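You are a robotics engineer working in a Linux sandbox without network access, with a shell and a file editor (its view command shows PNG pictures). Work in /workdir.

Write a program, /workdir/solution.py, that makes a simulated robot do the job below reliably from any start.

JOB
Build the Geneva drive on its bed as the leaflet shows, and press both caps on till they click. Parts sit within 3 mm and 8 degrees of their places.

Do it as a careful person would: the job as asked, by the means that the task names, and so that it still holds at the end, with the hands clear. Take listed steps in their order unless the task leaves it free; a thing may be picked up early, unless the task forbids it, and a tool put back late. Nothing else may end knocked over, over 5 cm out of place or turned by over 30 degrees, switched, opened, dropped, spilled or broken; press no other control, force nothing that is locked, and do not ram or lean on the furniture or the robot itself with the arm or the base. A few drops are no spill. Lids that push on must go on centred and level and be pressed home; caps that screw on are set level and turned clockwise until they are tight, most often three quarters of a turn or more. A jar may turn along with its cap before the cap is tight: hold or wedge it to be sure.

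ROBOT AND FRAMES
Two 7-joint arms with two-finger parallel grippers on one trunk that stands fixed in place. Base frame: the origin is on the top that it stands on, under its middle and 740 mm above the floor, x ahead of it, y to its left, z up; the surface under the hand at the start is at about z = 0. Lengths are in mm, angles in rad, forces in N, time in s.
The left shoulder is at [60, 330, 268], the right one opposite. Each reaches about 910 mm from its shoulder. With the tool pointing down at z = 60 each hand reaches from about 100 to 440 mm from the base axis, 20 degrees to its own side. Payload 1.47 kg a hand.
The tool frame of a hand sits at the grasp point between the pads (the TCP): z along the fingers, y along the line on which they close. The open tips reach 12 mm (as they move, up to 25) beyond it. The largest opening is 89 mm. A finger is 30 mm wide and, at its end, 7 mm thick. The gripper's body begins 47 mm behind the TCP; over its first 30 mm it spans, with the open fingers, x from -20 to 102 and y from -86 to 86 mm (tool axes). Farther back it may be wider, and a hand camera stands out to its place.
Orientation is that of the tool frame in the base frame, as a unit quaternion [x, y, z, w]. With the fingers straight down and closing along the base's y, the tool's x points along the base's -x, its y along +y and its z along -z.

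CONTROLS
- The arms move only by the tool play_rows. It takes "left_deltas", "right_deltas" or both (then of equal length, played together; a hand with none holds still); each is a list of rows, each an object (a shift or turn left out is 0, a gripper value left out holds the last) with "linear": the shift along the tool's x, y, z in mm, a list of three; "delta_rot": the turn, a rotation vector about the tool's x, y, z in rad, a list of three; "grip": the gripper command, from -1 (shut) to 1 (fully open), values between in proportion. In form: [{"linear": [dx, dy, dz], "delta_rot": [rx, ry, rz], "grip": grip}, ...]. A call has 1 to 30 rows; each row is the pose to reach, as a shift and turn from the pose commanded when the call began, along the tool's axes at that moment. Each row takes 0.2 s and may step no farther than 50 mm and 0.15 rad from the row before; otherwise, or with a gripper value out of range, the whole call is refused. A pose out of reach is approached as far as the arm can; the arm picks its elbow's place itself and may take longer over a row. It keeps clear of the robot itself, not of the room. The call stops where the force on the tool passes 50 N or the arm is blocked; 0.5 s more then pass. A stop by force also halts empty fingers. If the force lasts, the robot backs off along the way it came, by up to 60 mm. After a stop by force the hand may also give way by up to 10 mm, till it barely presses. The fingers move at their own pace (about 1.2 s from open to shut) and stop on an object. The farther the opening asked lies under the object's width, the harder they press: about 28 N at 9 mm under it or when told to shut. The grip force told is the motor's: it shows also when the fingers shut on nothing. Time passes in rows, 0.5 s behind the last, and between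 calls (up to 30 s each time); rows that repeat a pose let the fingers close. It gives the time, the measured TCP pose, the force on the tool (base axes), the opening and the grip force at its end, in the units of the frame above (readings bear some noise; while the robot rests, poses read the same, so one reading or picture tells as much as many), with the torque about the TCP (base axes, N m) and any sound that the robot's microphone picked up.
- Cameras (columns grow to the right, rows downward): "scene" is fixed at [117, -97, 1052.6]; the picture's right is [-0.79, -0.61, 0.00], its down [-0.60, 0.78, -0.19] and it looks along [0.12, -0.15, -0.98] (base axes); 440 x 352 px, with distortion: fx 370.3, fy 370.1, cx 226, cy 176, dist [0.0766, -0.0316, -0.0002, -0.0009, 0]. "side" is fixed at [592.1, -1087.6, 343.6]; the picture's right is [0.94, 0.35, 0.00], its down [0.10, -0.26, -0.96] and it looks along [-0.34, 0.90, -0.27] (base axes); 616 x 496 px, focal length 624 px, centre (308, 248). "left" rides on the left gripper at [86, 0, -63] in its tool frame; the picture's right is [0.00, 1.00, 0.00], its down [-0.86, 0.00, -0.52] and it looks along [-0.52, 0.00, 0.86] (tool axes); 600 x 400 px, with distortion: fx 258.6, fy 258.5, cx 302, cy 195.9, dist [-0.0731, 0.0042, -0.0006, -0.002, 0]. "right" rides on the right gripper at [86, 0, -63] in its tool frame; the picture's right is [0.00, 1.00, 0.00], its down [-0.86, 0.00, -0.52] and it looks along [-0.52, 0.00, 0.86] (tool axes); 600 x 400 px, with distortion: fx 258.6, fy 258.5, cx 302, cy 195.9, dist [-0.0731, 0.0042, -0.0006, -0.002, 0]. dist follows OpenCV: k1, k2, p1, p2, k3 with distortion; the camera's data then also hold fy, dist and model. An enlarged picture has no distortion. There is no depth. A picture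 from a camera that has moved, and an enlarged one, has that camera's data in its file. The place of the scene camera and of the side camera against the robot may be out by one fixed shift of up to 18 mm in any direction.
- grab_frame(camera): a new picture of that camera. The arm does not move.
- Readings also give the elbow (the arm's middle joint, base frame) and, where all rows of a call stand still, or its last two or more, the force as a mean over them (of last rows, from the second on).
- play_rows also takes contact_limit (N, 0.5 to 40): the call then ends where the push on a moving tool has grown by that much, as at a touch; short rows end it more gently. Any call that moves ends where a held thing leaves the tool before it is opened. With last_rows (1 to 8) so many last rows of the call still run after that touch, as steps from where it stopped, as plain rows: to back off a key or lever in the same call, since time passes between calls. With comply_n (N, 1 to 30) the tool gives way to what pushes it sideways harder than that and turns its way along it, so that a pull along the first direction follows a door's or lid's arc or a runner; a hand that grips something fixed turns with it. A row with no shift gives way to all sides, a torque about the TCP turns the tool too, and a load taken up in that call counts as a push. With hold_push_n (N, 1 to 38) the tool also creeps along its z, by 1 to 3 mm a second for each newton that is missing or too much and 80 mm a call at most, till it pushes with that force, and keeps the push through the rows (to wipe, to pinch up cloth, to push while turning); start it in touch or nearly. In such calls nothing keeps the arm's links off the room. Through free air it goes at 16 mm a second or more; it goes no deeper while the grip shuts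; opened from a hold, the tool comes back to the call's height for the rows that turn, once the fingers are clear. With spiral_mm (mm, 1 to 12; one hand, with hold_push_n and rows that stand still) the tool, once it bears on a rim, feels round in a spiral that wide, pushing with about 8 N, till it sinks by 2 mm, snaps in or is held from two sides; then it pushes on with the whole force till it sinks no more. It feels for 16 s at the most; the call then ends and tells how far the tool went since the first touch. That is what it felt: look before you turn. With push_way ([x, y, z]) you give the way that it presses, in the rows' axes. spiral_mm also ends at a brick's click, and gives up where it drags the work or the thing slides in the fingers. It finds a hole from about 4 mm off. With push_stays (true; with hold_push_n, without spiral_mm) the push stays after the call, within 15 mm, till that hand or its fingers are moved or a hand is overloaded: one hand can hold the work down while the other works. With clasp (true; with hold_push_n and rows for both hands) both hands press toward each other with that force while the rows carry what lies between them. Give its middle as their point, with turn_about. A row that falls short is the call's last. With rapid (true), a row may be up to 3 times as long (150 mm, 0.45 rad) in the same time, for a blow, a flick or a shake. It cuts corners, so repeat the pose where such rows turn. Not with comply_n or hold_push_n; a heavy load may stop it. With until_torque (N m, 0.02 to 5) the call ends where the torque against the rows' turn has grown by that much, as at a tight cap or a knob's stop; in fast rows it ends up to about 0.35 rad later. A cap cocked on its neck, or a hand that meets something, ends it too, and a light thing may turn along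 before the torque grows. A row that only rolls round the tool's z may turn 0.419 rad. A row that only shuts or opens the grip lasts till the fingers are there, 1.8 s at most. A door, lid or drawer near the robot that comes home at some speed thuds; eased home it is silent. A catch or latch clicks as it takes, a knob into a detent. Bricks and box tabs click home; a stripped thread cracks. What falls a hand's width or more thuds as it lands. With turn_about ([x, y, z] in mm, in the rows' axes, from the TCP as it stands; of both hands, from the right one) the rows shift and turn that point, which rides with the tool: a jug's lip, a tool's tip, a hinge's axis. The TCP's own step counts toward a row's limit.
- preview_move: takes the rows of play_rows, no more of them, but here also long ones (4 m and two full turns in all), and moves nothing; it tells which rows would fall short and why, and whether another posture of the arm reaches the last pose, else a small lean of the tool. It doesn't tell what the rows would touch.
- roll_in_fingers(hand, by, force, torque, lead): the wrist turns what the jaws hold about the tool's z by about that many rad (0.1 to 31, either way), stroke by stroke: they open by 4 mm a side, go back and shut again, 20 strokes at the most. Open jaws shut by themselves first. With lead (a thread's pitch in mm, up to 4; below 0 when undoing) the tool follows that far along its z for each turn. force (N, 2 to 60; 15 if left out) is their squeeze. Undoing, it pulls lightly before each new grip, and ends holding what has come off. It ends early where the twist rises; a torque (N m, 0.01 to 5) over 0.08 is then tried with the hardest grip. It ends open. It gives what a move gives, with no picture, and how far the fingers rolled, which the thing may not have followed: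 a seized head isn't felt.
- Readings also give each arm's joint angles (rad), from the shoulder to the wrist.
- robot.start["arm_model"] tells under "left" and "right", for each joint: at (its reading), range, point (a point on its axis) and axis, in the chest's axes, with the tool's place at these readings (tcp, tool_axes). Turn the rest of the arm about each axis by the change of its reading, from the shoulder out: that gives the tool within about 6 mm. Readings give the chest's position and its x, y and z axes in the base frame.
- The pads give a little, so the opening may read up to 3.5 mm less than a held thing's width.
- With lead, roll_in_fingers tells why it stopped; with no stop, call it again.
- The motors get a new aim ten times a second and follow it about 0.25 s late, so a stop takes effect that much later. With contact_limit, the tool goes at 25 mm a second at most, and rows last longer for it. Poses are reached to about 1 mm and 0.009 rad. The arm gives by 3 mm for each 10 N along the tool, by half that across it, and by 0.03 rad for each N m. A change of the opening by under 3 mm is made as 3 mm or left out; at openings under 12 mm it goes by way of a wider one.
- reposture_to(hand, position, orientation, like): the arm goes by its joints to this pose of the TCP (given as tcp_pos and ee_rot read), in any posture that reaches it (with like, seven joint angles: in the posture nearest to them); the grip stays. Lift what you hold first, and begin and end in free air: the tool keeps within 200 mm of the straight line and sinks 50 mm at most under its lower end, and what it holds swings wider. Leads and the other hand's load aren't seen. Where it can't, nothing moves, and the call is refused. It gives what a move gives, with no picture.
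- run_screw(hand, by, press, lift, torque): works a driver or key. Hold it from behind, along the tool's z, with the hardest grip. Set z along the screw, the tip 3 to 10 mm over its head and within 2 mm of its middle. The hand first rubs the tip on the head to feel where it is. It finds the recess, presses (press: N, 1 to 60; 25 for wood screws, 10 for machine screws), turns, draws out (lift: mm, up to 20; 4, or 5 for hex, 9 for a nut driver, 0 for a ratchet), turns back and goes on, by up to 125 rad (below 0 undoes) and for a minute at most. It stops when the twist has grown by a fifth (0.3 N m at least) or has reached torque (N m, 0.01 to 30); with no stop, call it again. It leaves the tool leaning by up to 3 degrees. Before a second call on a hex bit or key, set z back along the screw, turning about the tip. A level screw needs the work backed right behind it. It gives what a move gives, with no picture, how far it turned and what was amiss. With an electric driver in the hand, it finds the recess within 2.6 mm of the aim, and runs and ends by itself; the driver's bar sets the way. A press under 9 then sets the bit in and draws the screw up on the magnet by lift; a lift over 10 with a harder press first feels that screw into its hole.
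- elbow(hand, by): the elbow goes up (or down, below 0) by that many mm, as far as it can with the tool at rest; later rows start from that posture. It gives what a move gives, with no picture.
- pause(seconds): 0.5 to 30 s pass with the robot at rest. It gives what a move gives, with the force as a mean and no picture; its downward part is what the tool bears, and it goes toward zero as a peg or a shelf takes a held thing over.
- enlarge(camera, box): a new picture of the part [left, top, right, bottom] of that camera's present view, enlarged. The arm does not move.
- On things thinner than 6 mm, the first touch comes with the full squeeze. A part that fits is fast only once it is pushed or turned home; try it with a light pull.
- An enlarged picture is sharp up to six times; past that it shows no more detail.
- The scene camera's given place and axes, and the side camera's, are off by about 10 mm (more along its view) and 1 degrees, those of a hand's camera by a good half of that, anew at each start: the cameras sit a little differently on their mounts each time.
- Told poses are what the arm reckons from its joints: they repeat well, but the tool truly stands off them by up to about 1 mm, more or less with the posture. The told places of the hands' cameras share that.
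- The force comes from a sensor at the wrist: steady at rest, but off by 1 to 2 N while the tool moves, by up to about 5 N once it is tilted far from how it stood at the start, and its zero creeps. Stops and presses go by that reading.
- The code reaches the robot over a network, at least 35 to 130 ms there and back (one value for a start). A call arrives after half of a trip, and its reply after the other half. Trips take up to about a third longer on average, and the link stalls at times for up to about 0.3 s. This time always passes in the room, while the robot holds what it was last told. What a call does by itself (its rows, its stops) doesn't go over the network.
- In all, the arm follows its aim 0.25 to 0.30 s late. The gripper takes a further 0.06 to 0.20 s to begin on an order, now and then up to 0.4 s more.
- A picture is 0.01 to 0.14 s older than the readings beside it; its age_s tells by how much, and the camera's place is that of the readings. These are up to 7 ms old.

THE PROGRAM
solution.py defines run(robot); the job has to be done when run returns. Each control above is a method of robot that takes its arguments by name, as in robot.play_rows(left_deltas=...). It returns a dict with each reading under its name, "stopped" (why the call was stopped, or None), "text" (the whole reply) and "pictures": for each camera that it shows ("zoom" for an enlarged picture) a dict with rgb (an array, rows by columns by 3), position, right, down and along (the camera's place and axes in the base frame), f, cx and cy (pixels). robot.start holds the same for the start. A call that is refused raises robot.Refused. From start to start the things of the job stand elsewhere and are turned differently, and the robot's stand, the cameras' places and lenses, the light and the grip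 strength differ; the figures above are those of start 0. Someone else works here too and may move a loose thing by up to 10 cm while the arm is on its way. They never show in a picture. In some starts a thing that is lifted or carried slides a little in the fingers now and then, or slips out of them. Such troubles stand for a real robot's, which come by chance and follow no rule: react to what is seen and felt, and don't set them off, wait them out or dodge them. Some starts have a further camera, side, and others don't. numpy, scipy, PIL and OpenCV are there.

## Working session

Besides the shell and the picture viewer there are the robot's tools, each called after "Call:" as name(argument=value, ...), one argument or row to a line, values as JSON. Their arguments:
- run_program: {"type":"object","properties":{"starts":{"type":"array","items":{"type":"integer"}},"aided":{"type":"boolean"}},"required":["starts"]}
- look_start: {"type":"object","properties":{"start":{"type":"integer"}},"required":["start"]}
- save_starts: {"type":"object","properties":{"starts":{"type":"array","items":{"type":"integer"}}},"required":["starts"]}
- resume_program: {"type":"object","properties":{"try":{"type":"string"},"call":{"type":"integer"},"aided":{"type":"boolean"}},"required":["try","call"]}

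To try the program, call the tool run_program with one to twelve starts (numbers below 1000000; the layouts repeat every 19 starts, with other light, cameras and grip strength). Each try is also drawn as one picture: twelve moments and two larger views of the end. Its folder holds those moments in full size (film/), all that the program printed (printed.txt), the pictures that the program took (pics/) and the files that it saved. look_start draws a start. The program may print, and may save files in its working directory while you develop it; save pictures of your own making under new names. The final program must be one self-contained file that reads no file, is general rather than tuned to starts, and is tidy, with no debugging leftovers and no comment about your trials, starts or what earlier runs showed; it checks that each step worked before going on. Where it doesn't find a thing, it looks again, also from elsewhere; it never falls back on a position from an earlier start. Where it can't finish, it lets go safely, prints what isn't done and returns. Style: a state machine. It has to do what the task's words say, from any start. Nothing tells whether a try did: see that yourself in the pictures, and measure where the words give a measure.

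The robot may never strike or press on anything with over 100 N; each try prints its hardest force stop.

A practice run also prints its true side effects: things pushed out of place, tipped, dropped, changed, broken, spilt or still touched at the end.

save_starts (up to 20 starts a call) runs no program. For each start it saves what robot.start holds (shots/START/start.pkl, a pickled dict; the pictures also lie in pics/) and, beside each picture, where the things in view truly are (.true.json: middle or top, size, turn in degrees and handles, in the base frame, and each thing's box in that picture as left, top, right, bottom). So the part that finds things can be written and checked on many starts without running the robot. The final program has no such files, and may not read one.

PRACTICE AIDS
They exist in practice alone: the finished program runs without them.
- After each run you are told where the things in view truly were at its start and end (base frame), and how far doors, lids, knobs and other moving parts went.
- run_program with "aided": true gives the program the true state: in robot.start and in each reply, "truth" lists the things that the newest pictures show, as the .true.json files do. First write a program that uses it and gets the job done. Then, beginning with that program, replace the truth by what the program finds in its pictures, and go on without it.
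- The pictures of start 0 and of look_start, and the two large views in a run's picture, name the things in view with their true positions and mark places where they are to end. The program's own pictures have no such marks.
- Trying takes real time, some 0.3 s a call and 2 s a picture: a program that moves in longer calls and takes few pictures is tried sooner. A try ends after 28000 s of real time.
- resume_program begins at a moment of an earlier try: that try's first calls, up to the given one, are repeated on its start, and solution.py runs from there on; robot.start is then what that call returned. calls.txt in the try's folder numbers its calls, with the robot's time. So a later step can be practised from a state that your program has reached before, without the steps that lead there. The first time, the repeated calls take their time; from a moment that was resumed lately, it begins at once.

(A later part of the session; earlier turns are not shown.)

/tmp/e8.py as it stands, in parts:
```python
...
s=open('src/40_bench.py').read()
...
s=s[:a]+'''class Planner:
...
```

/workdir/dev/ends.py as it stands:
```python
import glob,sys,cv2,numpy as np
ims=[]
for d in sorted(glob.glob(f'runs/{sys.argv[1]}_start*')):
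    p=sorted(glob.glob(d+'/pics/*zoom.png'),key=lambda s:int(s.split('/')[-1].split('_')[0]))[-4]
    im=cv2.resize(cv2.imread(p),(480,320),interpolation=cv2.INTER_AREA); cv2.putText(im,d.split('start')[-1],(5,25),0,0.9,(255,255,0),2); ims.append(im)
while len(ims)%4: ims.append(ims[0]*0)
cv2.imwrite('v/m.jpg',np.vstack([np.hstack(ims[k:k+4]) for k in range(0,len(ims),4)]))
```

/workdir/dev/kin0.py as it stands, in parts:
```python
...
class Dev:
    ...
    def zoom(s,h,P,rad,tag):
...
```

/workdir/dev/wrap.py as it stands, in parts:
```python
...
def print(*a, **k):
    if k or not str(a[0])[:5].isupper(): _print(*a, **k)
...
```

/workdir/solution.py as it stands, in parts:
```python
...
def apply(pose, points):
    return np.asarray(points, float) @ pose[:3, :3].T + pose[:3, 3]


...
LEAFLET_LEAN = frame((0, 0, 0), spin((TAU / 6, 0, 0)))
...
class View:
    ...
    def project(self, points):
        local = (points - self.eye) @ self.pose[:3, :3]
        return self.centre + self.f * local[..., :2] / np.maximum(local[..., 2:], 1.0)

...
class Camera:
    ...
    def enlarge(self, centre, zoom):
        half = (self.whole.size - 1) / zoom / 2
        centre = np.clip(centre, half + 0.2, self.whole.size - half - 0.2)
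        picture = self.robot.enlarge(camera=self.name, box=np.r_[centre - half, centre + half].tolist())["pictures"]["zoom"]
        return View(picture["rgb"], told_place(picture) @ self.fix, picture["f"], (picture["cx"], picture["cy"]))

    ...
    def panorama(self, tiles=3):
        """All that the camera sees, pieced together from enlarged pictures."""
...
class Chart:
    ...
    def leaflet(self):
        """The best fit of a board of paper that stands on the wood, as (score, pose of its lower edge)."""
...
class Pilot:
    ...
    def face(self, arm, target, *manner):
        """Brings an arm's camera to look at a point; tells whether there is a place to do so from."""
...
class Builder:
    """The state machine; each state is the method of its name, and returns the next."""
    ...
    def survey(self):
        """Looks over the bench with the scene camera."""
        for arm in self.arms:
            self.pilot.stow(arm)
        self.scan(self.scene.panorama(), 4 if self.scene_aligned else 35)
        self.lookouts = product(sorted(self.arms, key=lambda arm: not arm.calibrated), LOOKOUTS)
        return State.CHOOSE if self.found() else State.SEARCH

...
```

View /workdir/v/m.jpg

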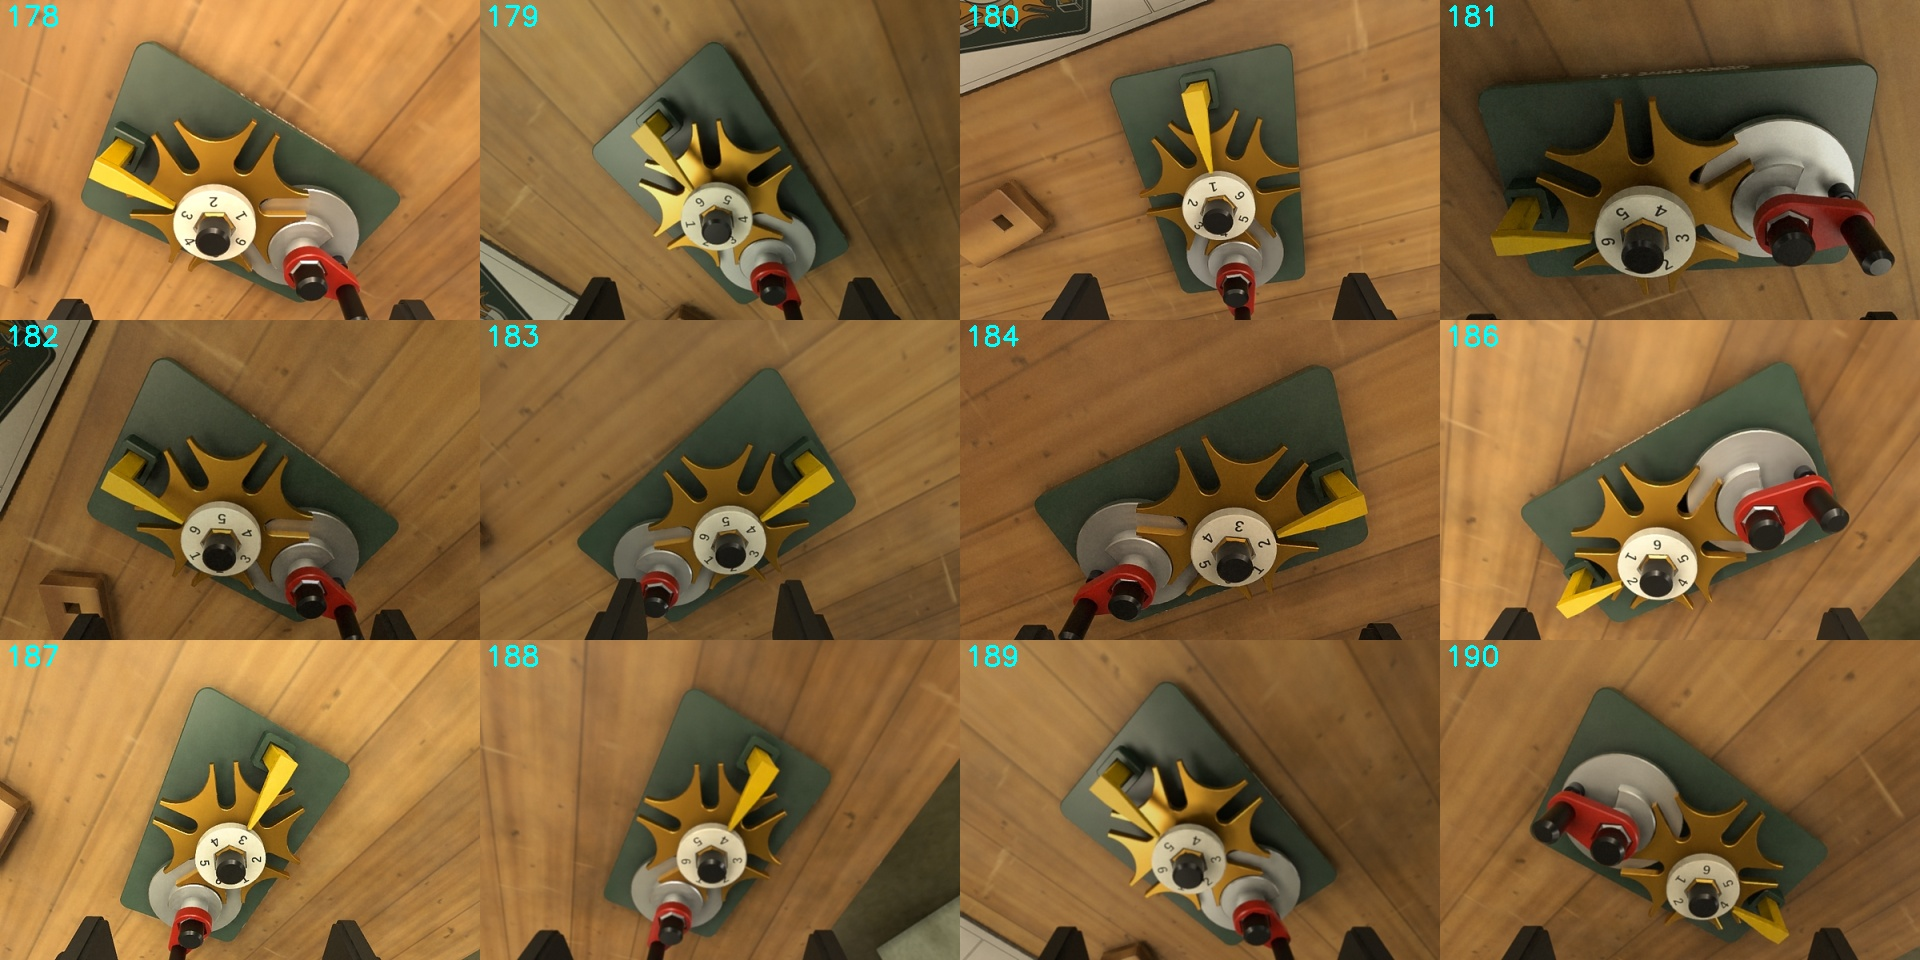

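```bash
cd /workdir; ls v | head -50; ls runs | grep -E "^00[1-4]"; ls runs/001_start0 runs/002_start0 2>/dev/null | head -40
```

```text
a.jpg
b.jpg
d_bedd.png
d_capp.png
d_collars.png
d_collart.png
d_diali.png
d_handlec.png
d_pointerd.png
d_rollerp.png
d_wheelc.png
d_wheels.png
lay.png
m.jpg
reg.pkl
scene_a.png
scene_b.png
side_a.png
side_b.png
z.png
z2.png
002_start0
003_start5
004_start0
runs/002_start0:
calls.txt
film.png
printed.txt
solution.py
```

```bash
cd /workdir; ls runs/003_start5 runs/004_start0 | head -40; find . -iname "*leaf*" | head
```

```text
runs/003_start5:
calls.txt
film.png
printed.txt
solution.py

runs/004_start0:
calls.txt
film.png
printed.txt
solution.py
```

```bash
cd /workdir; cp solution.py final_046.py; cat >> solution.py <<'E'
def run(robot):
    B = Builder(robot); B.survey(); arm = B.arm = B.arms[0]
    for k, (x, y) in enumerate([(140, 45), (50, 130), (-60, 130)]):
        at = apply(B.bench.leaflet.pose @ LEAFLET_LEAN, (x, y, 0))
        v = B.scene.enlarge(B.scene.whole.project(at), 6); cv2.imwrite(f"leaf_s{k}.png", np.uint8(v.rgb)[:, :, ::-1])
    at = apply(B.bench.leaflet.pose @ LEAFLET_LEAN, (100, 70, 60))
    for turn in (2.6, -2.6, 2.0, -2.0, 1.5, -1.5):
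        if B.pilot.face(arm, at, 260, turn):
            cv2.imwrite("leaf_h.png", np.uint8(arm.camera.panorama(5).rgb.clip(0, 255))[:, :, ::-1]); break
E
```

```text
(no output)
```

Call:
run_program(
  starts=[188],
  aided=true,
)

```text
start 188: the program ran to its end; ended at 58 s after 58 calls; force stops 0; side effects: none; picture: runs/047_start188/film.png
truly, at the start (base frame, mm): drive bed middle [494.0, -196.0, 38.0], turned -11.0 degrees; short collar middle [435.0, 21.0, 4.0], turned 84.0 degrees; tall collar middle [455.0, 159.0, 9.0], turned -11.0 degrees; crank wheel middle [253.0, 54.0, 22.0], turned -107.0 degrees; pin roller middle [350.0, 61.0, 5.0], turned 32.0 degrees; star wheel middle [810.0, 41.0, 17.0], turned 92.0 degrees; crank handle middle [190.0, 163.0, 20.0], turned -97.0 degrees; index dial middle [535.0, -1.0, 5.0], turned 55.0 degrees; dial pointer middle [380.0, 134.0, 34.0], turned 4.0 degrees; post cap middle [562.0, 155.0, 8.0], turned -174.0 degrees; post cap middle [693.0, -144.0, 8.0], turned 128.0 degrees; pointer block middle [378.0, 134.0, 11.0], turned 4.0 degrees; leaflet middle [605.0, 324.0, 133.0], turned 4.0 degrees
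truly, at the end (base frame, mm): drive bed middle [494.0, -196.0, 38.0], turned -11.0 degrees; short collar middle [435.0, 21.0, 4.0], turned 84.0 degrees; tall collar middle [455.0, 159.0, 9.0], turned -11.0 degrees; crank wheel middle [253.0, 54.0, 22.0], turned -107.0 degrees; pin roller middle [350.0, 61.0, 5.0], turned 32.0 degrees; star wheel middle [810.0, 41.0, 17.0], turned 92.0 degrees; crank handle middle [190.0, 163.0, 20.0], turned -97.0 degrees; index dial middle [535.0, -1.0, 5.0], turned 55.0 degrees; dial pointer middle [380.0, 134.0, 34.0], turned 4.0 degrees; post cap middle [562.0, 155.0, 8.0], turned -174.0 degrees; post cap middle [693.0, -144.0, 8.0], turned 128.0 degrees; leaflet middle [605.0, 324.0, 133.0], turned 4.0 degrees; pointer block middle [378.0, 134.0, 11.0], turned 4.0 degrees
```

```bash
cd /workdir; cp final_046.py solution.py; ls runs/047_start188 | grep leaf; python3 -c "
import cv2
im=cv2.imread('runs/047_start188/leaf_h.png'); print(im.shape); cv2.imwrite('v/m.jpg',cv2.resize(im,None,fx=0.6,fy=0.6,interpolation=cv2.INTER_AREA))"
```

```text
leaf_h.png
leaf_s0.png
leaf_s1.png
leaf_s2.png
(2000, 3000, 3)
```

View /workdir/v/m.jpg

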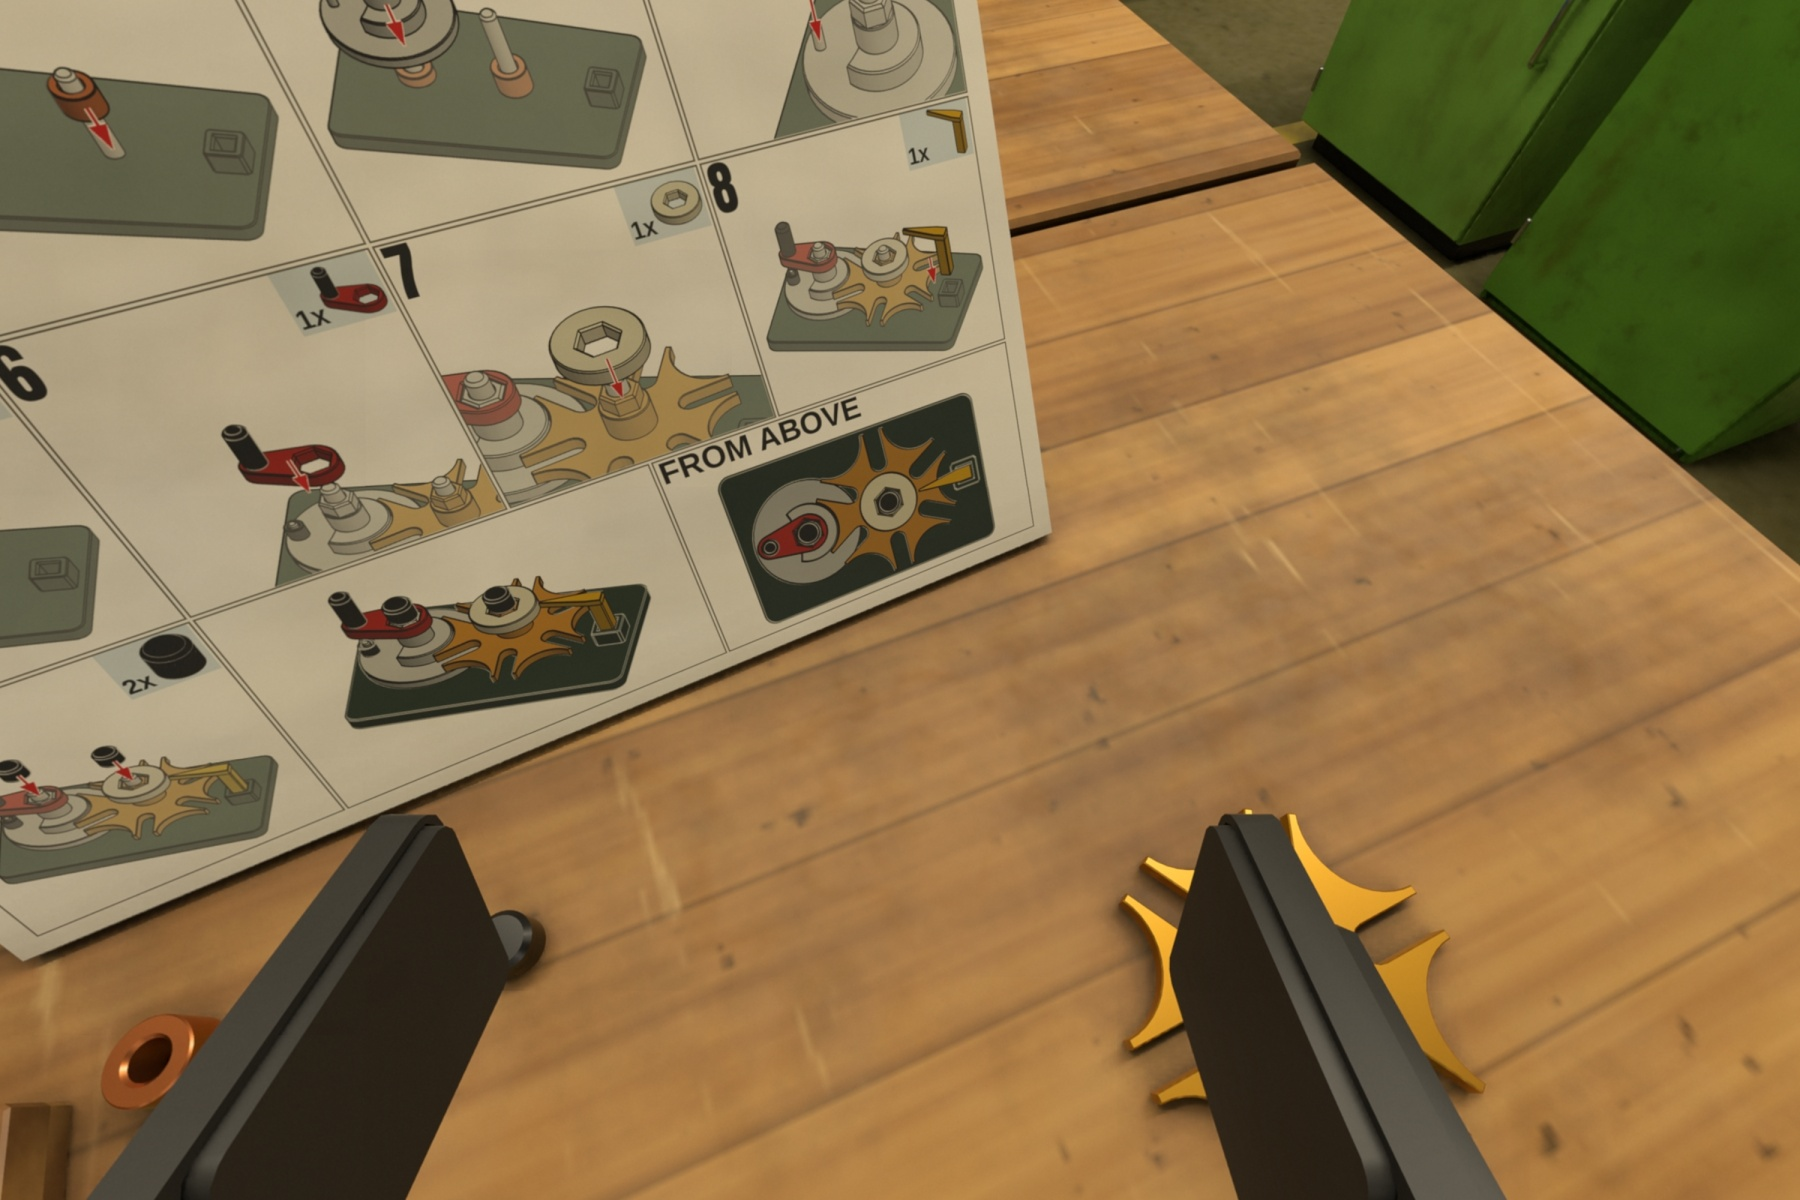

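Call:
run_program(
  starts=[191,192,193,194,195,196,223,197,198,199,200,201],
)

```text
start 191: the program ran to its end; ended at 736 s after 565 calls; force stops 0; side effects: none; picture: runs/048_start191/film.png
truly, at the start (base frame, mm): drive bed middle [369.0, -357.0, 38.0], turned 49.0 degrees; short collar middle [56.0, -104.0, 4.0], turned 52.0 degrees; tall collar middle [559.0, -546.0, 9.0], turned -110.0 degrees; crank wheel middle [280.0, -97.0, 22.0], turned 94.0 degrees; pin roller middle [224.0, -314.0, 5.0], turned 168.0 degrees; star wheel middle [620.0, -368.0, 17.0], turned 125.0 degrees; crank handle middle [307.0, -226.0, 20.0], turned -29.0 degrees; index dial middle [404.0, -557.0, 5.0], turned -57.0 degrees; dial pointer middle [326.0, 17.0, 34.0], turned -40.0 degrees; post cap middle [504.0, -475.0, 8.0], turned 97.0 degrees; post cap middle [444.0, -458.0, 8.0], turned -12.0 degrees; leaflet middle [534.0, 46.0, 133.0], turned -48.0 degrees; pointer block middle [325.0, 18.0, 11.0], turned -40.0 degrees
truly, at the end (base frame, mm): drive bed middle [369.0, -357.0, 38.0], turned 49.0 degrees; short collar middle [335.0, -396.0, 19.0], turned 26.0 degrees; tall collar middle [382.0, -343.0, 24.0], turned -106.0 degrees; crank wheel middle [336.0, -396.0, 45.0], turned -130.0 degrees; pin roller middle [313.0, -423.0, 36.0], turned -171.0 degrees; star wheel middle [381.0, -343.0, 49.0], turned 109.0 degrees; crank handle middle [326.0, -407.0, 76.0], turned -130.0 degrees; index dial middle [381.0, -343.0, 61.0], turned -71.0 degrees; dial pointer middle [414.0, -305.0, 40.0], turned 49.0 degrees; post cap middle [336.0, -396.0, 74.0], turned 143.0 degrees; post cap middle [381.0, -343.0, 74.0], turned -20.0 degrees
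CARRY (short collar): stopped in row 8 (right hand): the held thing left the tool; the commanded pose is now the measured one
EXAMINE (short collar): it is not where it was
EXAMINE (short collar): it is not where it was
CARRY (dial): it is not in the hand
The Geneva drive is built.

start 192: the program ran to its end; ended at 781 s after 588 calls; force stops 0; side effects: none; picture: runs/048_start192/film.png
truly, at the start (base frame, mm): drive bed middle [330.0, -248.0, 38.0], turned 129.0 degrees; short collar middle [158.0, -332.0, 4.0], turned -101.0 degrees; tall collar middle [540.0, -550.0, 9.0], turned 115.0 degrees; crank wheel middle [124.0, 183.0, 22.0], turned 121.0 degrees; pin roller middle [223.0, -104.0, 5.0], turned 69.0 degrees; star wheel middle [594.0, -340.0, 17.0], turned -160.0 degrees; crank handle middle [166.0, -90.0, 20.0], turned 28.0 degrees; index dial middle [581.0, -175.0, 5.0], turned -44.0 degrees; dial pointer middle [434.0, -41.0, 34.0], turned -22.0 degrees; post cap middle [521.0, -437.0, 8.0], turned -168.0 degrees; post cap middle [385.0, -438.0, 8.0], turned 22.0 degrees; leaflet middle [567.0, 63.0, 133.0], turned -47.0 degrees; pointer block middle [433.0, -40.0, 11.0], turned -22.0 degrees
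truly, at the end (base frame, mm): drive bed middle [330.0, -248.0, 38.0], turned 129.0 degrees; short collar middle [363.0, -288.0, 19.0], turned -97.0 degrees; tall collar middle [319.0, -234.0, 24.0], turned 137.0 degrees; crank wheel middle [363.0, -288.0, 45.0], turned -51.0 degrees; pin roller middle [385.0, -316.0, 36.0], turned 1.0 degrees; star wheel middle [319.0, -234.0, 49.0], turned -172.0 degrees; crank handle middle [372.0, -299.0, 76.0], turned -51.0 degrees; index dial middle [320.0, -233.0, 61.0], turned -52.0 degrees; dial pointer middle [287.0, -193.0, 41.0], turned 129.0 degrees; post cap middle [319.0, -234.0, 74.0], turned -158.0 degrees; post cap middle [363.0, -288.0, 74.0], turned 3.0 degrees
GRASP (short collar): stopped in row 3 (right hand): the held thing left the tool; the commanded pose is now the measured one
CARRY (handle): stopped in row 5 (right hand): the held thing left the tool; the commanded pose is now the measured one
RELOCATE (handle): the arm fell short
CARRY (handle): it is not in the hand
The Geneva drive is built.

start 193: the program ran to its end; ended at 752 s after 554 calls; force stops 0; side effects: none; picture: runs/048_start193/film.png
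truly, at the start (base frame, mm): drive bed middle [357.0, -209.0, 38.0], turned -45.0 degrees; short collar middle [238.0, 141.0, 4.0], turned 98.0 degrees; tall collar middle [237.0, -307.0, 9.0], turned -94.0 degrees; crank wheel middle [100.0, -154.0, 22.0], turned -145.0 degrees; pin roller middle [92.0, 124.0, 5.0], turned -66.0 degrees; star wheel middle [530.0, -321.0, 17.0], turned -45.0 degrees; crank handle middle [191.0, -234.0, 20.0], turned -23.0 degrees; index dial middle [254.0, -18.0, 5.0], turned -128.0 degrees; dial pointer middle [356.0, -3.0, 33.0], turned -30.0 degrees; post cap middle [411.0, -91.0, 8.0], turned -1.0 degrees; post cap middle [415.0, -537.0, 8.0], turned 176.0 degrees; leaflet middle [584.0, 12.0, 133.0], turned -40.0 degrees; pointer block middle [355.0, -2.0, 11.0], turned -30.0 degrees
truly, at the end (base frame, mm): drive bed middle [357.0, -209.0, 38.0], turned -45.0 degrees; short collar middle [320.0, -172.0, 19.0], turned 101.0 degrees; tall collar middle [370.0, -222.0, 24.0], turned -98.0 degrees; crank wheel middle [321.0, -172.0, 45.0], turned 134.0 degrees; pin roller middle [296.0, -147.0, 36.0], turned -152.0 degrees; star wheel middle [370.0, -221.0, 49.0], turned -45.0 degrees; crank handle middle [310.0, -161.0, 76.0], turned 134.0 degrees; index dial middle [370.0, -221.0, 61.0], turned -165.0 degrees; dial pointer middle [406.0, -258.0, 41.0], turned -45.0 degrees; post cap middle [320.0, -172.0, 74.0], turned -61.0 degrees; post cap middle [370.0, -221.0, 74.0], turned -162.0 degrees
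CARRY (pointer): it is not in the hand
GRASP (pointer): it is not where it was
The Geneva drive is built.

start 194: the program ran to its end; ended at 558 s after 439 calls; force stops 0; side effects: none; picture: runs/048_start194/film.png
truly, at the start (base frame, mm): drive bed middle [389.0, 35.0, 38.0], turned 3.0 degrees; short collar middle [712.0, -32.0, 4.0], turned 43.0 degrees; tall collar middle [591.0, -142.0, 9.0], turned 58.0 degrees; crank wheel middle [71.0, 138.0, 22.0], turned 38.0 degrees; star wheel middle [811.0, 16.0, 17.0], turned 88.0 degrees; crank handle middle [371.0, -133.0, 20.0], turned -131.0 degrees; index dial middle [557.0, 87.0, 5.0], turned 159.0 degrees; dial pointer middle [371.0, 167.0, 34.0], turned 17.0 degrees; post cap middle [675.0, -99.0, 8.0], turned -154.0 degrees; post cap middle [691.0, 54.0, 8.0], turned 132.0 degrees; pointer block middle [370.0, 166.0, 11.0], turned 17.0 degrees; leaflet middle [572.0, 329.0, 133.0], turned 0.0 degrees
truly, at the end (base frame, mm): drive bed middle [389.0, 35.0, 38.0], turned 3.0 degrees; short collar middle [337.0, 32.0, 19.0], turned 99.0 degrees; tall collar middle [407.0, 36.0, 24.0], turned 0.0 degrees; crank wheel middle [338.0, 32.0, 45.0], turned -176.0 degrees; star wheel middle [408.0, 36.0, 49.0], turned 123.0 degrees; crank handle middle [324.0, 31.0, 76.0], turned -176.0 degrees; index dial middle [408.0, 36.0, 61.0], turned -177.0 degrees; dial pointer middle [459.0, 38.0, 41.0], turned 3.0 degrees; post cap middle [337.0, 32.0, 74.0], turned -115.0 degrees; post cap middle [407.0, 36.0, 74.0], turned 134.0 degrees
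CARRY (star wheel): it is not in the hand
The Geneva drive is built.

start 195: the program ran to its end; ended at 495 s after 410 calls; force stops 0; side effects: none; picture: runs/048_start195/film.png
truly, at the start (base frame, mm): drive bed middle [355.0, -192.0, 38.0], turned -38.0 degrees; short collar middle [132.0, -224.0, 4.0], turned 40.0 degrees; tall collar middle [491.0, -535.0, 9.0], turned -8.0 degrees; crank wheel middle [185.0, 142.0, 22.0], turned 68.0 degrees; pin roller middle [196.0, -121.0, 5.0], turned 161.0 degrees; star wheel middle [590.0, -249.0, 17.0], turned 139.0 degrees; crank handle middle [125.0, 17.0, 20.0], turned 62.0 degrees; index dial middle [413.0, -425.0, 5.0], turned 171.0 degrees; dial pointer middle [271.0, 53.0, 34.0], turned -59.0 degrees; post cap middle [216.0, -236.0, 8.0], turned 35.0 degrees; post cap middle [529.0, -363.0, 8.0], turned 3.0 degrees; leaflet middle [551.0, 66.0, 133.0], turned -43.0 degrees; pointer block middle [271.0, 55.0, 11.0], turned -59.0 degrees
truly, at the end (base frame, mm): drive bed middle [355.0, -192.0, 38.0], turned -38.0 degrees; short collar middle [314.0, -160.0, 19.0], turned 45.0 degrees; tall collar middle [370.0, -203.0, 24.0], turned 13.0 degrees; crank wheel middle [314.0, -160.0, 45.0], turned 143.0 degrees; pin roller middle [287.0, -140.0, 36.0], turned 61.0 degrees; star wheel middle [370.0, -203.0, 49.0], turned 142.0 degrees; crank handle middle [303.0, -151.0, 76.0], turned 143.0 degrees; index dial middle [370.0, -203.0, 61.0], turned -158.0 degrees; dial pointer middle [410.0, -234.0, 40.0], turned -38.0 degrees; post cap middle [314.0, -160.0, 74.0], turned -75.0 degrees; post cap middle [370.0, -203.0, 74.0], turned 12.0 degrees
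The Geneva drive is built.

start 196: the program ran to its end; ended at 558 s after 460 calls; force stops 0; side effects: none; picture: runs/048_start196/film.png
truly, at the start (base frame, mm): drive bed middle [244.0, -219.0, 38.0], turned -134.0 degrees; short collar middle [407.0, -116.0, 4.0], turned 63.0 degrees; tall collar middle [369.0, -81.0, 9.0], turned 114.0 degrees; crank wheel middle [176.0, 81.0, 22.0], turned -144.0 degrees; pin roller middle [253.0, -62.0, 5.0], turned 45.0 degrees; star wheel middle [508.0, -319.0, 17.0], turned 52.0 degrees; crank handle middle [102.0, -110.0, 20.0], turned 147.0 degrees; index dial middle [332.0, -428.0, 5.0], turned 52.0 degrees; dial pointer middle [318.0, -16.0, 34.0], turned -40.0 degrees; post cap middle [455.0, -527.0, 8.0], turned 133.0 degrees; post cap middle [458.0, -93.0, 8.0], turned 44.0 degrees; leaflet middle [592.0, 1.0, 133.0], turned -47.0 degrees; pointer block middle [317.0, -15.0, 11.0], turned -40.0 degrees; leaflet middle [779.0, 284.0, 133.0], turned 135.0 degrees
truly, at the end (base frame, mm): drive bed middle [244.0, -219.0, 38.0], turned -134.0 degrees; short collar middle [280.0, -182.0, 19.0], turned 72.0 degrees; tall collar middle [231.0, -232.0, 24.0], turned 129.0 degrees; crank wheel middle [280.0, -182.0, 45.0], turned 46.0 degrees; pin roller middle [304.0, -156.0, 36.0], turned 30.0 degrees; star wheel middle [231.0, -232.0, 49.0], turned 46.0 degrees; crank handle middle [290.0, -171.0, 76.0], turned 46.0 degrees; index dial middle [231.0, -232.0, 61.0], turned 46.0 degrees; dial pointer middle [195.0, -269.0, 41.0], turned -134.0 degrees; post cap middle [231.0, -232.0, 74.0], turned -177.0 degrees; post cap middle [280.0, -182.0, 74.0], turned 75.0 degrees
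CARRY (short collar): it is not in the hand
INSERT (cap): it stops 7.0 mm short
The Geneva drive is built.

start 223: the program ran to its end; ended at 536 s after 450 calls; force stops 0; side effects: none; picture: runs/048_start223/film.png
truly, at the start (base frame, mm): drive bed middle [330.0, -370.0, 38.0], turned 120.0 degrees; short collar middle [266.0, 134.0, 4.0], turned -169.0 degrees; tall collar middle [561.0, -151.0, 9.0], turned 132.0 degrees; crank wheel middle [-40.0, -214.0, 22.0], turned -51.0 degrees; pin roller middle [326.0, -20.0, 5.0], turned 95.0 degrees; star wheel middle [505.0, -270.0, 17.0], turned -52.0 degrees; crank handle middle [111.0, -17.0, 20.0], turned 168.0 degrees; index dial middle [409.0, -45.0, 5.0], turned 119.0 degrees; dial pointer middle [212.0, 60.0, 33.0], turned -65.0 degrees; post cap middle [261.0, -166.0, 8.0], turned -128.0 degrees; post cap middle [478.0, -449.0, 8.0], turned 127.0 degrees; leaflet middle [518.0, 98.0, 133.0], turned -48.0 degrees; pointer block middle [212.0, 61.0, 11.0], turned -65.0 degrees
truly, at the end (base frame, mm): drive bed middle [330.0, -370.0, 38.0], turned 120.0 degrees; short collar middle [356.0, -415.0, 19.0], turned 130.0 degrees; tall collar middle [321.0, -355.0, 24.0], turned -162.0 degrees; crank wheel middle [356.0, -415.0, 45.0], turned -59.0 degrees; pin roller middle [374.0, -445.0, 36.0], turned -4.0 degrees; star wheel middle [321.0, -355.0, 49.0], turned -60.0 degrees; crank handle middle [363.0, -427.0, 76.0], turned -59.0 degrees; index dial middle [321.0, -354.0, 61.0], turned 120.0 degrees; dial pointer middle [295.0, -310.0, 41.0], turned 121.0 degrees; post cap middle [356.0, -415.0, 74.0], turned 142.0 degrees; post cap middle [321.0, -355.0, 74.0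], turned 128.0 degrees
The Geneva drive is built.

start 197: the program ran to its end; ended at 530 s after 438 calls; force stops 0; side effects: none; picture: runs/048_start197/film.png
truly, at the start (base frame, mm): drive bed middle [488.0, -67.0, 38.0], turned 91.0 degrees; short collar middle [620.0, 90.0, 4.0], turned -168.0 degrees; tall collar middle [704.0, 50.0, 9.0], turned -107.0 degrees; crank wheel middle [228.0, -1.0, 22.0], turned -63.0 degrees; pin roller middle [363.0, -144.0, 5.0], turned -53.0 degrees; star wheel middle [858.0, 10.0, 17.0], turned -21.0 degrees; crank handle middle [478.0, -307.0, 20.0], turned -41.0 degrees; index dial middle [699.0, -88.0, 5.0], turned -49.0 degrees; dial pointer middle [358.0, 82.0, 34.0], turned 1.0 degrees; post cap middle [822.0, -248.0, 8.0], turned -103.0 degrees; post cap middle [597.0, -88.0, 8.0], turned -56.0 degrees; pointer block middle [356.0, 82.0, 11.0], turned 1.0 degrees; leaflet middle [571.0, 258.0, 133.0], turned -2.0 degrees
truly, at the end (base frame, mm): drive bed middle [488.0, -67.0, 38.0], turned 91.0 degrees; short collar middle [489.0, -119.0, 19.0], turned -172.0 degrees; tall collar middle [487.0, -49.0, 24.0], turned -42.0 degrees; crank wheel middle [489.0, -119.0, 45.0], turned -89.0 degrees; pin roller middle [490.0, -154.0, 36.0], turned 16.0 degrees; star wheel middle [487.0, -50.0, 49.0], turned -88.0 degrees; crank handle middle [489.0, -133.0, 76.0], turned -89.0 degrees; index dial middle [487.0, -50.0, 61.0], turned -28.0 degrees; dial pointer middle [486.0, 2.0, 41.0], turned 91.0 degrees; post cap middle [489.0, -119.0, 74.0], turned -26.0 degrees; post cap middle [487.0, -49.0, 74.0], turned -53.0 degrees
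INSERT (short collar): it is not in the hand
The Geneva drive is built.

start 198: the program ran to its end; ended at 651 s after 499 calls; force stops 0; side effects: none; picture: runs/048_start198/film.png
truly, at the start (base frame, mm): drive bed middle [500.0, 5.0, 38.0], turned 0.0 degrees; short collar middle [316.0, -248.0, 4.0], turned -34.0 degrees; tall collar middle [611.0, -129.0, 9.0], turned -39.0 degrees; crank wheel middle [220.0, 83.0, 22.0], turned -155.0 degrees; pin roller middle [290.0, -54.0, 5.0], turned -105.0 degrees; star wheel middle [797.0, -120.0, 17.0], turned -169.0 degrees; crank handle middle [458.0, -199.0, 20.0], turned -88.0 degrees; index dial middle [528.0, 147.0, 5.0], turned 85.0 degrees; dial pointer middle [379.0, 144.0, 33.0], turned 13.0 degrees; post cap middle [456.0, -117.0, 8.0], turned -11.0 degrees; post cap middle [685.0, 103.0, 8.0], turned -164.0 degrees; pointer block middle [378.0, 144.0, 11.0], turned 13.0 degrees; leaflet middle [596.0, 324.0, 133.0], turned 7.0 degrees
truly, at the end (base frame, mm): drive bed middle [500.0, 5.0, 38.0], turned 0.0 degrees; short collar middle [448.0, 5.0, 19.0], turned -31.0 degrees; tall collar middle [518.0, 5.0, 24.0], turned 15.0 degrees; crank wheel middle [448.0, 5.0, 45.0], turned 180.0 degrees; pin roller middle [413.0, 5.0, 36.0], turned -49.0 degrees; star wheel middle [518.0, 5.0, 49.0], turned -180.0 degrees; crank handle middle [435.0, 6.0, 76.0], turned 180.0 degrees; index dial middle [519.0, 5.0, 61.0], turned 60.0 degrees; dial pointer middle [570.0, 5.0, 41.0], turned 0.0 degrees; post cap middle [518.0, 5.0, 74.0], turned -17.0 degrees; post cap middle [448.0, 5.0, 74.0], turned -170.0 degrees
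CARRY (dial): stopped in row 5 (right hand): the held thing left the tool; the commanded pose is now the measured one
The Geneva drive is built.

start 199: the program ran to its end; ended at 531 s after 422 calls; force stops 0; side effects: none; picture: runs/048_start199/film.png
truly, at the start (base frame, mm): drive bed middle [395.0, -155.0, 38.0], turned 38.0 degrees; short collar middle [260.0, -127.0, 4.0], turned 120.0 degrees; tall collar middle [597.0, -317.0, 9.0], turned 60.0 degrees; crank wheel middle [144.0, -83.0, 22.0], turned 101.0 degrees; pin roller middle [232.0, -226.0, 5.0], turned -89.0 degrees; star wheel middle [308.0, -394.0, 17.0], turned 65.0 degrees; crank handle middle [90.0, 115.0, 20.0], turned 73.0 degrees; index dial middle [513.0, -370.0, 5.0], turned 47.0 degrees; dial pointer middle [270.0, 20.0, 34.0], turned -33.0 degrees; post cap middle [433.0, -352.0, 8.0], turned -154.0 degrees; post cap middle [607.0, -483.0, 8.0], turned -145.0 degrees; leaflet middle [523.0, 46.0, 133.0], turned -46.0 degrees; pointer block middle [269.0, 21.0, 11.0], turned -33.0 degrees
truly, at the end (base frame, mm): drive bed middle [395.0, -155.0, 38.0], turned 38.0 degrees; short collar middle [354.0, -187.0, 19.0], turned 101.0 degrees; tall collar middle [410.0, -144.0, 24.0], turned 66.0 degrees; crank wheel middle [354.0, -187.0, 45.0], turned -142.0 degrees; pin roller middle [327.0, -208.0, 36.0], turned -82.0 degrees; star wheel middle [409.0, -144.0, 49.0], turned 98.0 degrees; crank handle middle [344.0, -195.0, 76.0], turned -142.0 degrees; index dial middle [410.0, -144.0, 61.0], turned 38.0 degrees; dial pointer middle [450.0, -112.0, 41.0], turned 38.0 degrees; post cap middle [354.0, -187.0, 74.0], turned -139.0 degrees; post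 cap middle [409.0, -144.0, 74.0], turned -126.0 degrees
The Geneva drive is built.

start 200: the program ran to its end; ended at 554 s after 450 calls; force stops 0; side effects: none; picture: runs/048_start200/film.png
truly, at the start (base frame, mm): drive bed middle [435.0, 172.0, 38.0], turned 70.0 degrees; short collar middle [600.0, 7.0, 4.0], turned -119.0 degrees; tall collar middle [275.0, 165.0, 9.0], turned -76.0 degrees; crank wheel middle [670.0, 187.0, 22.0], turned 83.0 degrees; pin roller middle [740.0, 43.0, 5.0], turned -39.0 degrees; star wheel middle [226.0, 17.0, 17.0], turned 175.0 degrees; crank handle middle [518.0, -35.0, 20.0], turned -93.0 degrees; index dial middle [408.0, -60.0, 5.0], turned 109.0 degrees; dial pointer middle [638.0, -63.0, 34.0], turned -167.0 degrees; post cap middle [223.0, 113.0, 8.0], turned -10.0 degrees; post cap middle [435.0, 2.0, 8.0], turned -62.0 degrees; leaflet middle [564.0, -280.0, 133.0], turned -179.0 degrees; pointer block middle [640.0, -62.0, 11.0], turned -167.0 degrees
truly, at the end (base frame, mm): drive bed middle [435.0, 172.0, 38.0], turned 70.0 degrees; short collar middle [417.0, 123.0, 19.0], turned -134.0 degrees; tall collar middle [441.0, 188.0, 24.0], turned -86.0 degrees; crank wheel middle [418.0, 123.0, 45.0], turned -109.0 degrees; pin roller middle [406.0, 90.0, 36.0], turned -123.0 degrees; star wheel middle [441.0, 188.0, 49.0], turned -170.0 degrees; crank handle middle [413.0, 110.0, 76.0], turned -109.0 degrees; index dial middle [442.0, 188.0, 61.0], turned 130.0 degrees; dial pointer middle [459.0, 237.0, 41.0], turned 70.0 degrees; post cap middle [418.0, 123.0, 74.0], turned -46.0 degrees; post cap middle [441.0, 189.0, 74.0], turned -55.0 degrees
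CARRY (pointer): stopped in row 5 (left hand): the held thing left the tool; the commanded pose is now the measured one
The Geneva drive is built.

start 201: the program ran to its end; ended at 617 s after 477 calls; force stops 0; side effects: none; picture: runs/048_start201/film.png
truly, at the start (base frame, mm): drive bed middle [583.0, 37.0, 38.0], turned 90.0 degrees; short collar middle [423.0, -135.0, 4.0], turned 56.0 degrees; tall collar middle [726.0, 30.0, 9.0], turned 136.0 degrees; crank wheel middle [271.0, 122.0, 22.0], turned 167.0 degrees; pin roller middle [169.0, -94.0, 5.0], turned 60.0 degrees; star wheel middle [848.0, -32.0, 17.0], turned -142.0 degrees; crank handle middle [370.0, -32.0, 20.0], turned 142.0 degrees; index dial middle [491.0, -125.0, 5.0], turned 153.0 degrees; dial pointer middle [410.0, 107.0, 34.0], turned 29.0 degrees; post cap middle [736.0, -154.0, 8.0], turned -3.0 degrees; post cap middle [474.0, -16.0, 8.0], turned -66.0 degrees; pointer block middle [409.0, 106.0, 11.0], turned 29.0 degrees; leaflet middle [612.0, 282.0, 133.0], turned -5.0 degrees
truly, at the end (base frame, mm): drive bed middle [583.0, 37.0, 38.0], turned 90.0 degrees; short collar middle [584.0, -15.0, 19.0], turned 56.0 degrees; tall collar middle [583.0, 55.0, 24.0], turned 107.0 degrees; crank wheel middle [583.0, -16.0, 45.0], turned -89.0 degrees; pin roller middle [584.0, -51.0, 36.0], turned 45.0 degrees; star wheel middle [583.0, 55.0, 49.0], turned -89.0 degrees; crank handle middle [584.0, -30.0, 76.0], turned -89.0 degrees; index dial middle [583.0, 55.0, 61.0], turned 150.0 degrees; dial pointer middle [583.0, 106.0, 41.0], turned 91.0 degrees; post cap middle [583.0, 55.0, 74.0], turned 1.0 degrees; post cap middle [583.0, -15.0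, 74.0], turned -114.0 degrees
GRASP (handle): it is not where it was
The Geneva drive is built.
```

```bash
cd /workdir; python3 dev/ends.py 048
```

```text
(no output)
```

View /workdir/v/m.jpg

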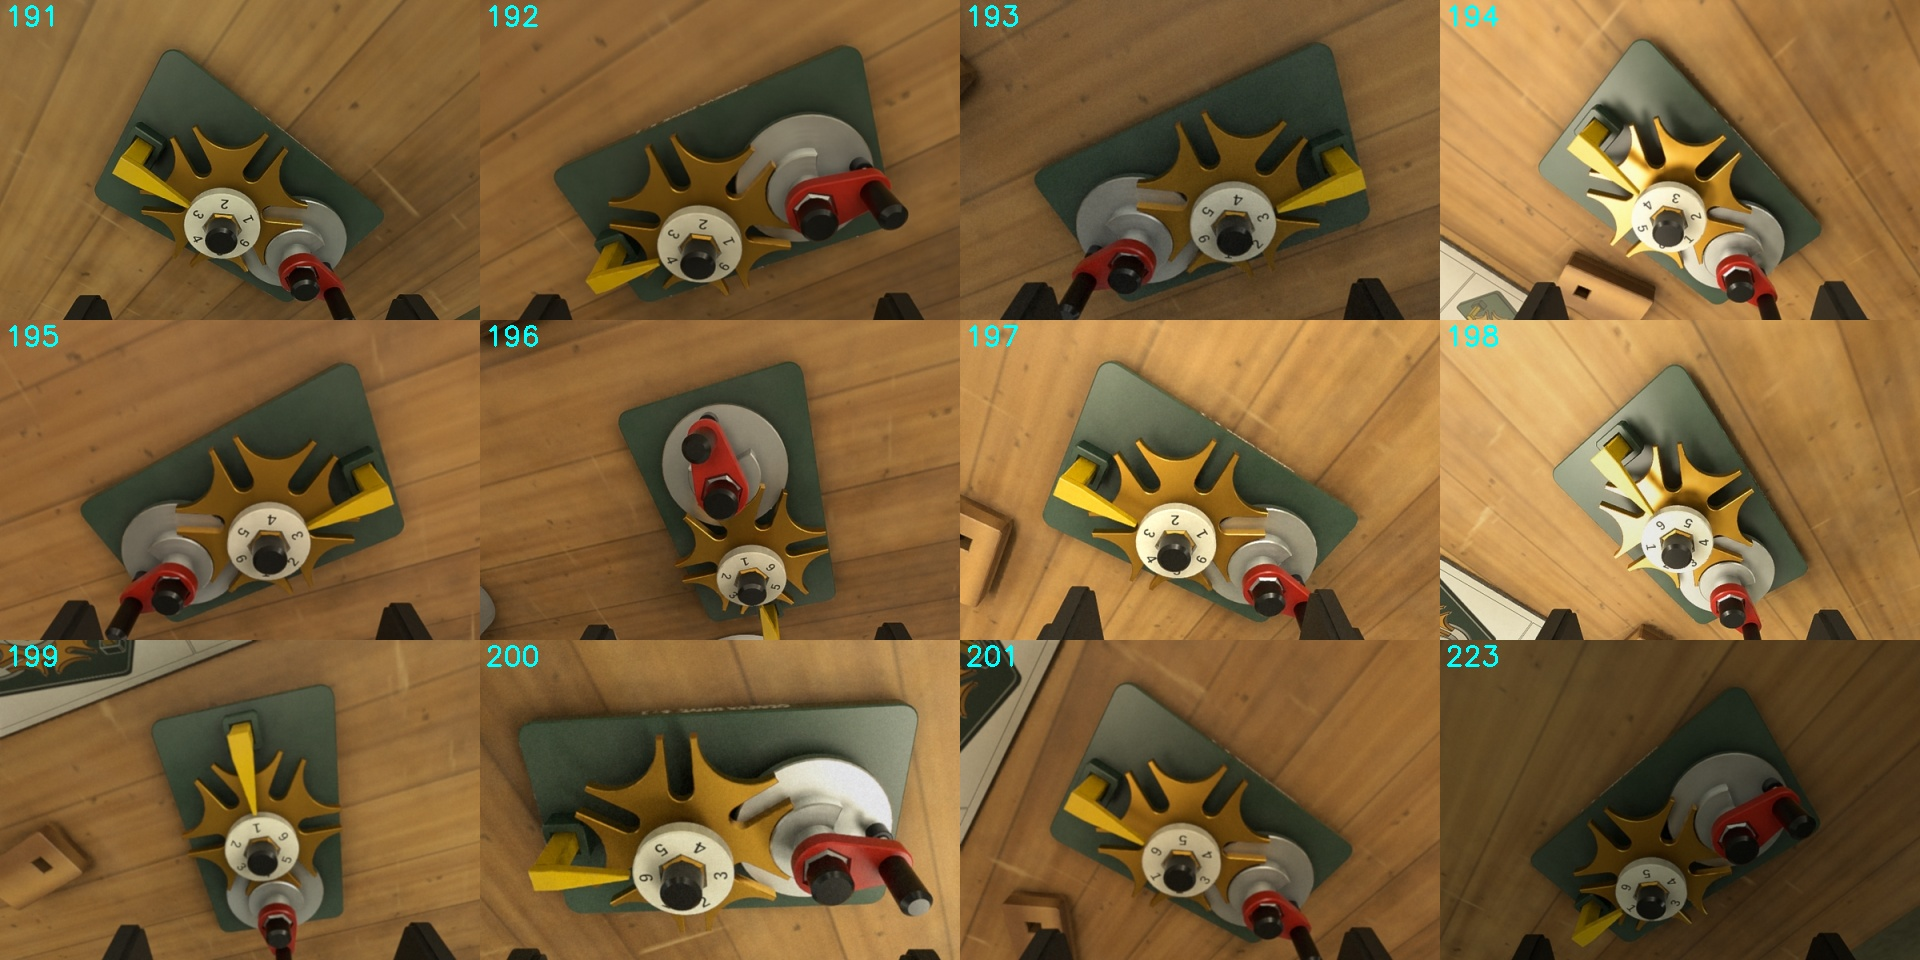

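```bash
cd /workdir; cat > dev/pics.py <<'E'
import glob,sys,cv2,numpy as np
ims=[]
for a in sys.argv[1:]:
    d,r=a.split(':'); lo,hi,*st=map(int,r.split('-'))
    for p in [p for p in sorted(glob.glob(f'runs/{d}/pics/*.png')) if lo<=int(p.split('/')[-1][:3])<=hi][::(st or [1])[0]]:
        im=cv2.resize(cv2.imread(p),(360,240),interpolation=cv2.INTER_AREA); cv2.putText(im,d.split('start')[-1]+' '+p.split('/')[-1][:3],(5,20),0,0.7,(255,255,0),2); ims.append(im)
while len(ims)%5: ims.append(ims[0]*0)
cv2.imwrite('v/m.jpg',np.vstack([np.hstack(ims[k:k+5]) for k in range(0,len(ims),5)])); print(len(ims))
E
for s in 194 196 197; do ls runs/048_start$s/pics/*.png | wc -l; ls runs/048_start$s/pics/*.png | head -1; done; sed -n 62,125p runs/048_start197/calls.txt | cut -c1-110 | grep -v preview | tr '\n' ';'; ls runs/048_start194/film
```

```text
132
runs/048_start194/pics/000_left.png
138
runs/048_start196/pics/000_left.png
128
runs/048_start197/pics/000_left.png
62 77.2 s enlarge;63 77.4 s enlarge;64 77.5 s enlarge;65 77.6 s enlarge;67 87.1 s play_rows;68 88.5 s reposture_to;69 91.2 s play_rows;70 93.3 s reposture_to;71 96.9 s play_rows;72 96.9 s enlarge;73 99.3 s play_rows;75 104.3 s play_rows;76 104.3 s enlarge;77 105.2 s play_rows;78 106.6 s play_rows;79 107.8 s play_rows;80 109.3 s play_rows;82 111.6 s play_rows;83 111.7 s enlarge;84 111.9 s enlarge;85 112.8 s play_rows;87 113.8 s play_rows;88 113.9 s enlarge;89 114.1 s enlarge;90 115.2 s play_rows;91 118.8 s play_rows;92 121.3 s play_rows;93 123.3 s pause;94 124.7 s play_rows;95 126.3 s play_rows;97 128.3 s play_rows;98 128.4 s enlarge;100 130.4 s play_rows;101 132.4 s play_rows;102 132.7 s enlarge;104 135.2 s play_rows;105 137.6 s play_rows;106 139.7 s play_rows;107 139.8 s enlarge;109 151.6 s play_rows;110 153.6 s play_rows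;111 153.7 s enlarge;112 155.1 s play_rows;114 158.8 s play_rows;115 158.9 s enlarge;116 159.8 s play_rows;117 161.3 s play_rows;118 162.7 s play_rows;119 164.3 s play_rows;120 166.0 s play_rows;121 166.1 s enlarge;122 166.3 s enlarge;124 169.2 s play_rows;125 169.3 s enlarge;00_0s.png
01_25s.png
02_48s.png
03_83s.png
04_109s.png
05_140s.png
06_177s.png
07_221s.png
08_277s.png
09_384s.png
10_475s.png
11_558s.png
```

```bash
cd /workdir; cat > dev/pics.py <<'E'
import glob,sys,cv2,numpy as np
ims=[]
for a in sys.argv[1:]:
    d,r=a.split(':'); lo,hi,*st=map(float,r.split('-'))
    T=[float(l.split()[1]) for l in open(f'runs/{d}/calls.txt') if 'enlarge' in l]
    P=sorted(glob.glob(f'runs/{d}/pics/*zoom.png'),key=lambda s:int(s.split('/')[-1].split('_')[0]))
    for t,p in [(t,p) for t,p in zip(T,P) if lo<=t<=hi][::int((st or [1])[0])]:
        im=cv2.resize(cv2.imread(p),(360,240),interpolation=cv2.INTER_AREA); cv2.putText(im,d.split('start')[-1]+f' {t}',(5,20),0,0.7,(255,255,0),2); ims.append(im)
while len(ims)%5: ims.append(ims[0]*0)
cv2.imwrite('v/m.jpg',np.vstack([np.hstack(ims[k:k+5]) for k in range(0,len(ims),5)])); print(len(ims))
E
python3 dev/pics.py 048_start197:111-170 048_start194:222-250
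```

```text
25
```

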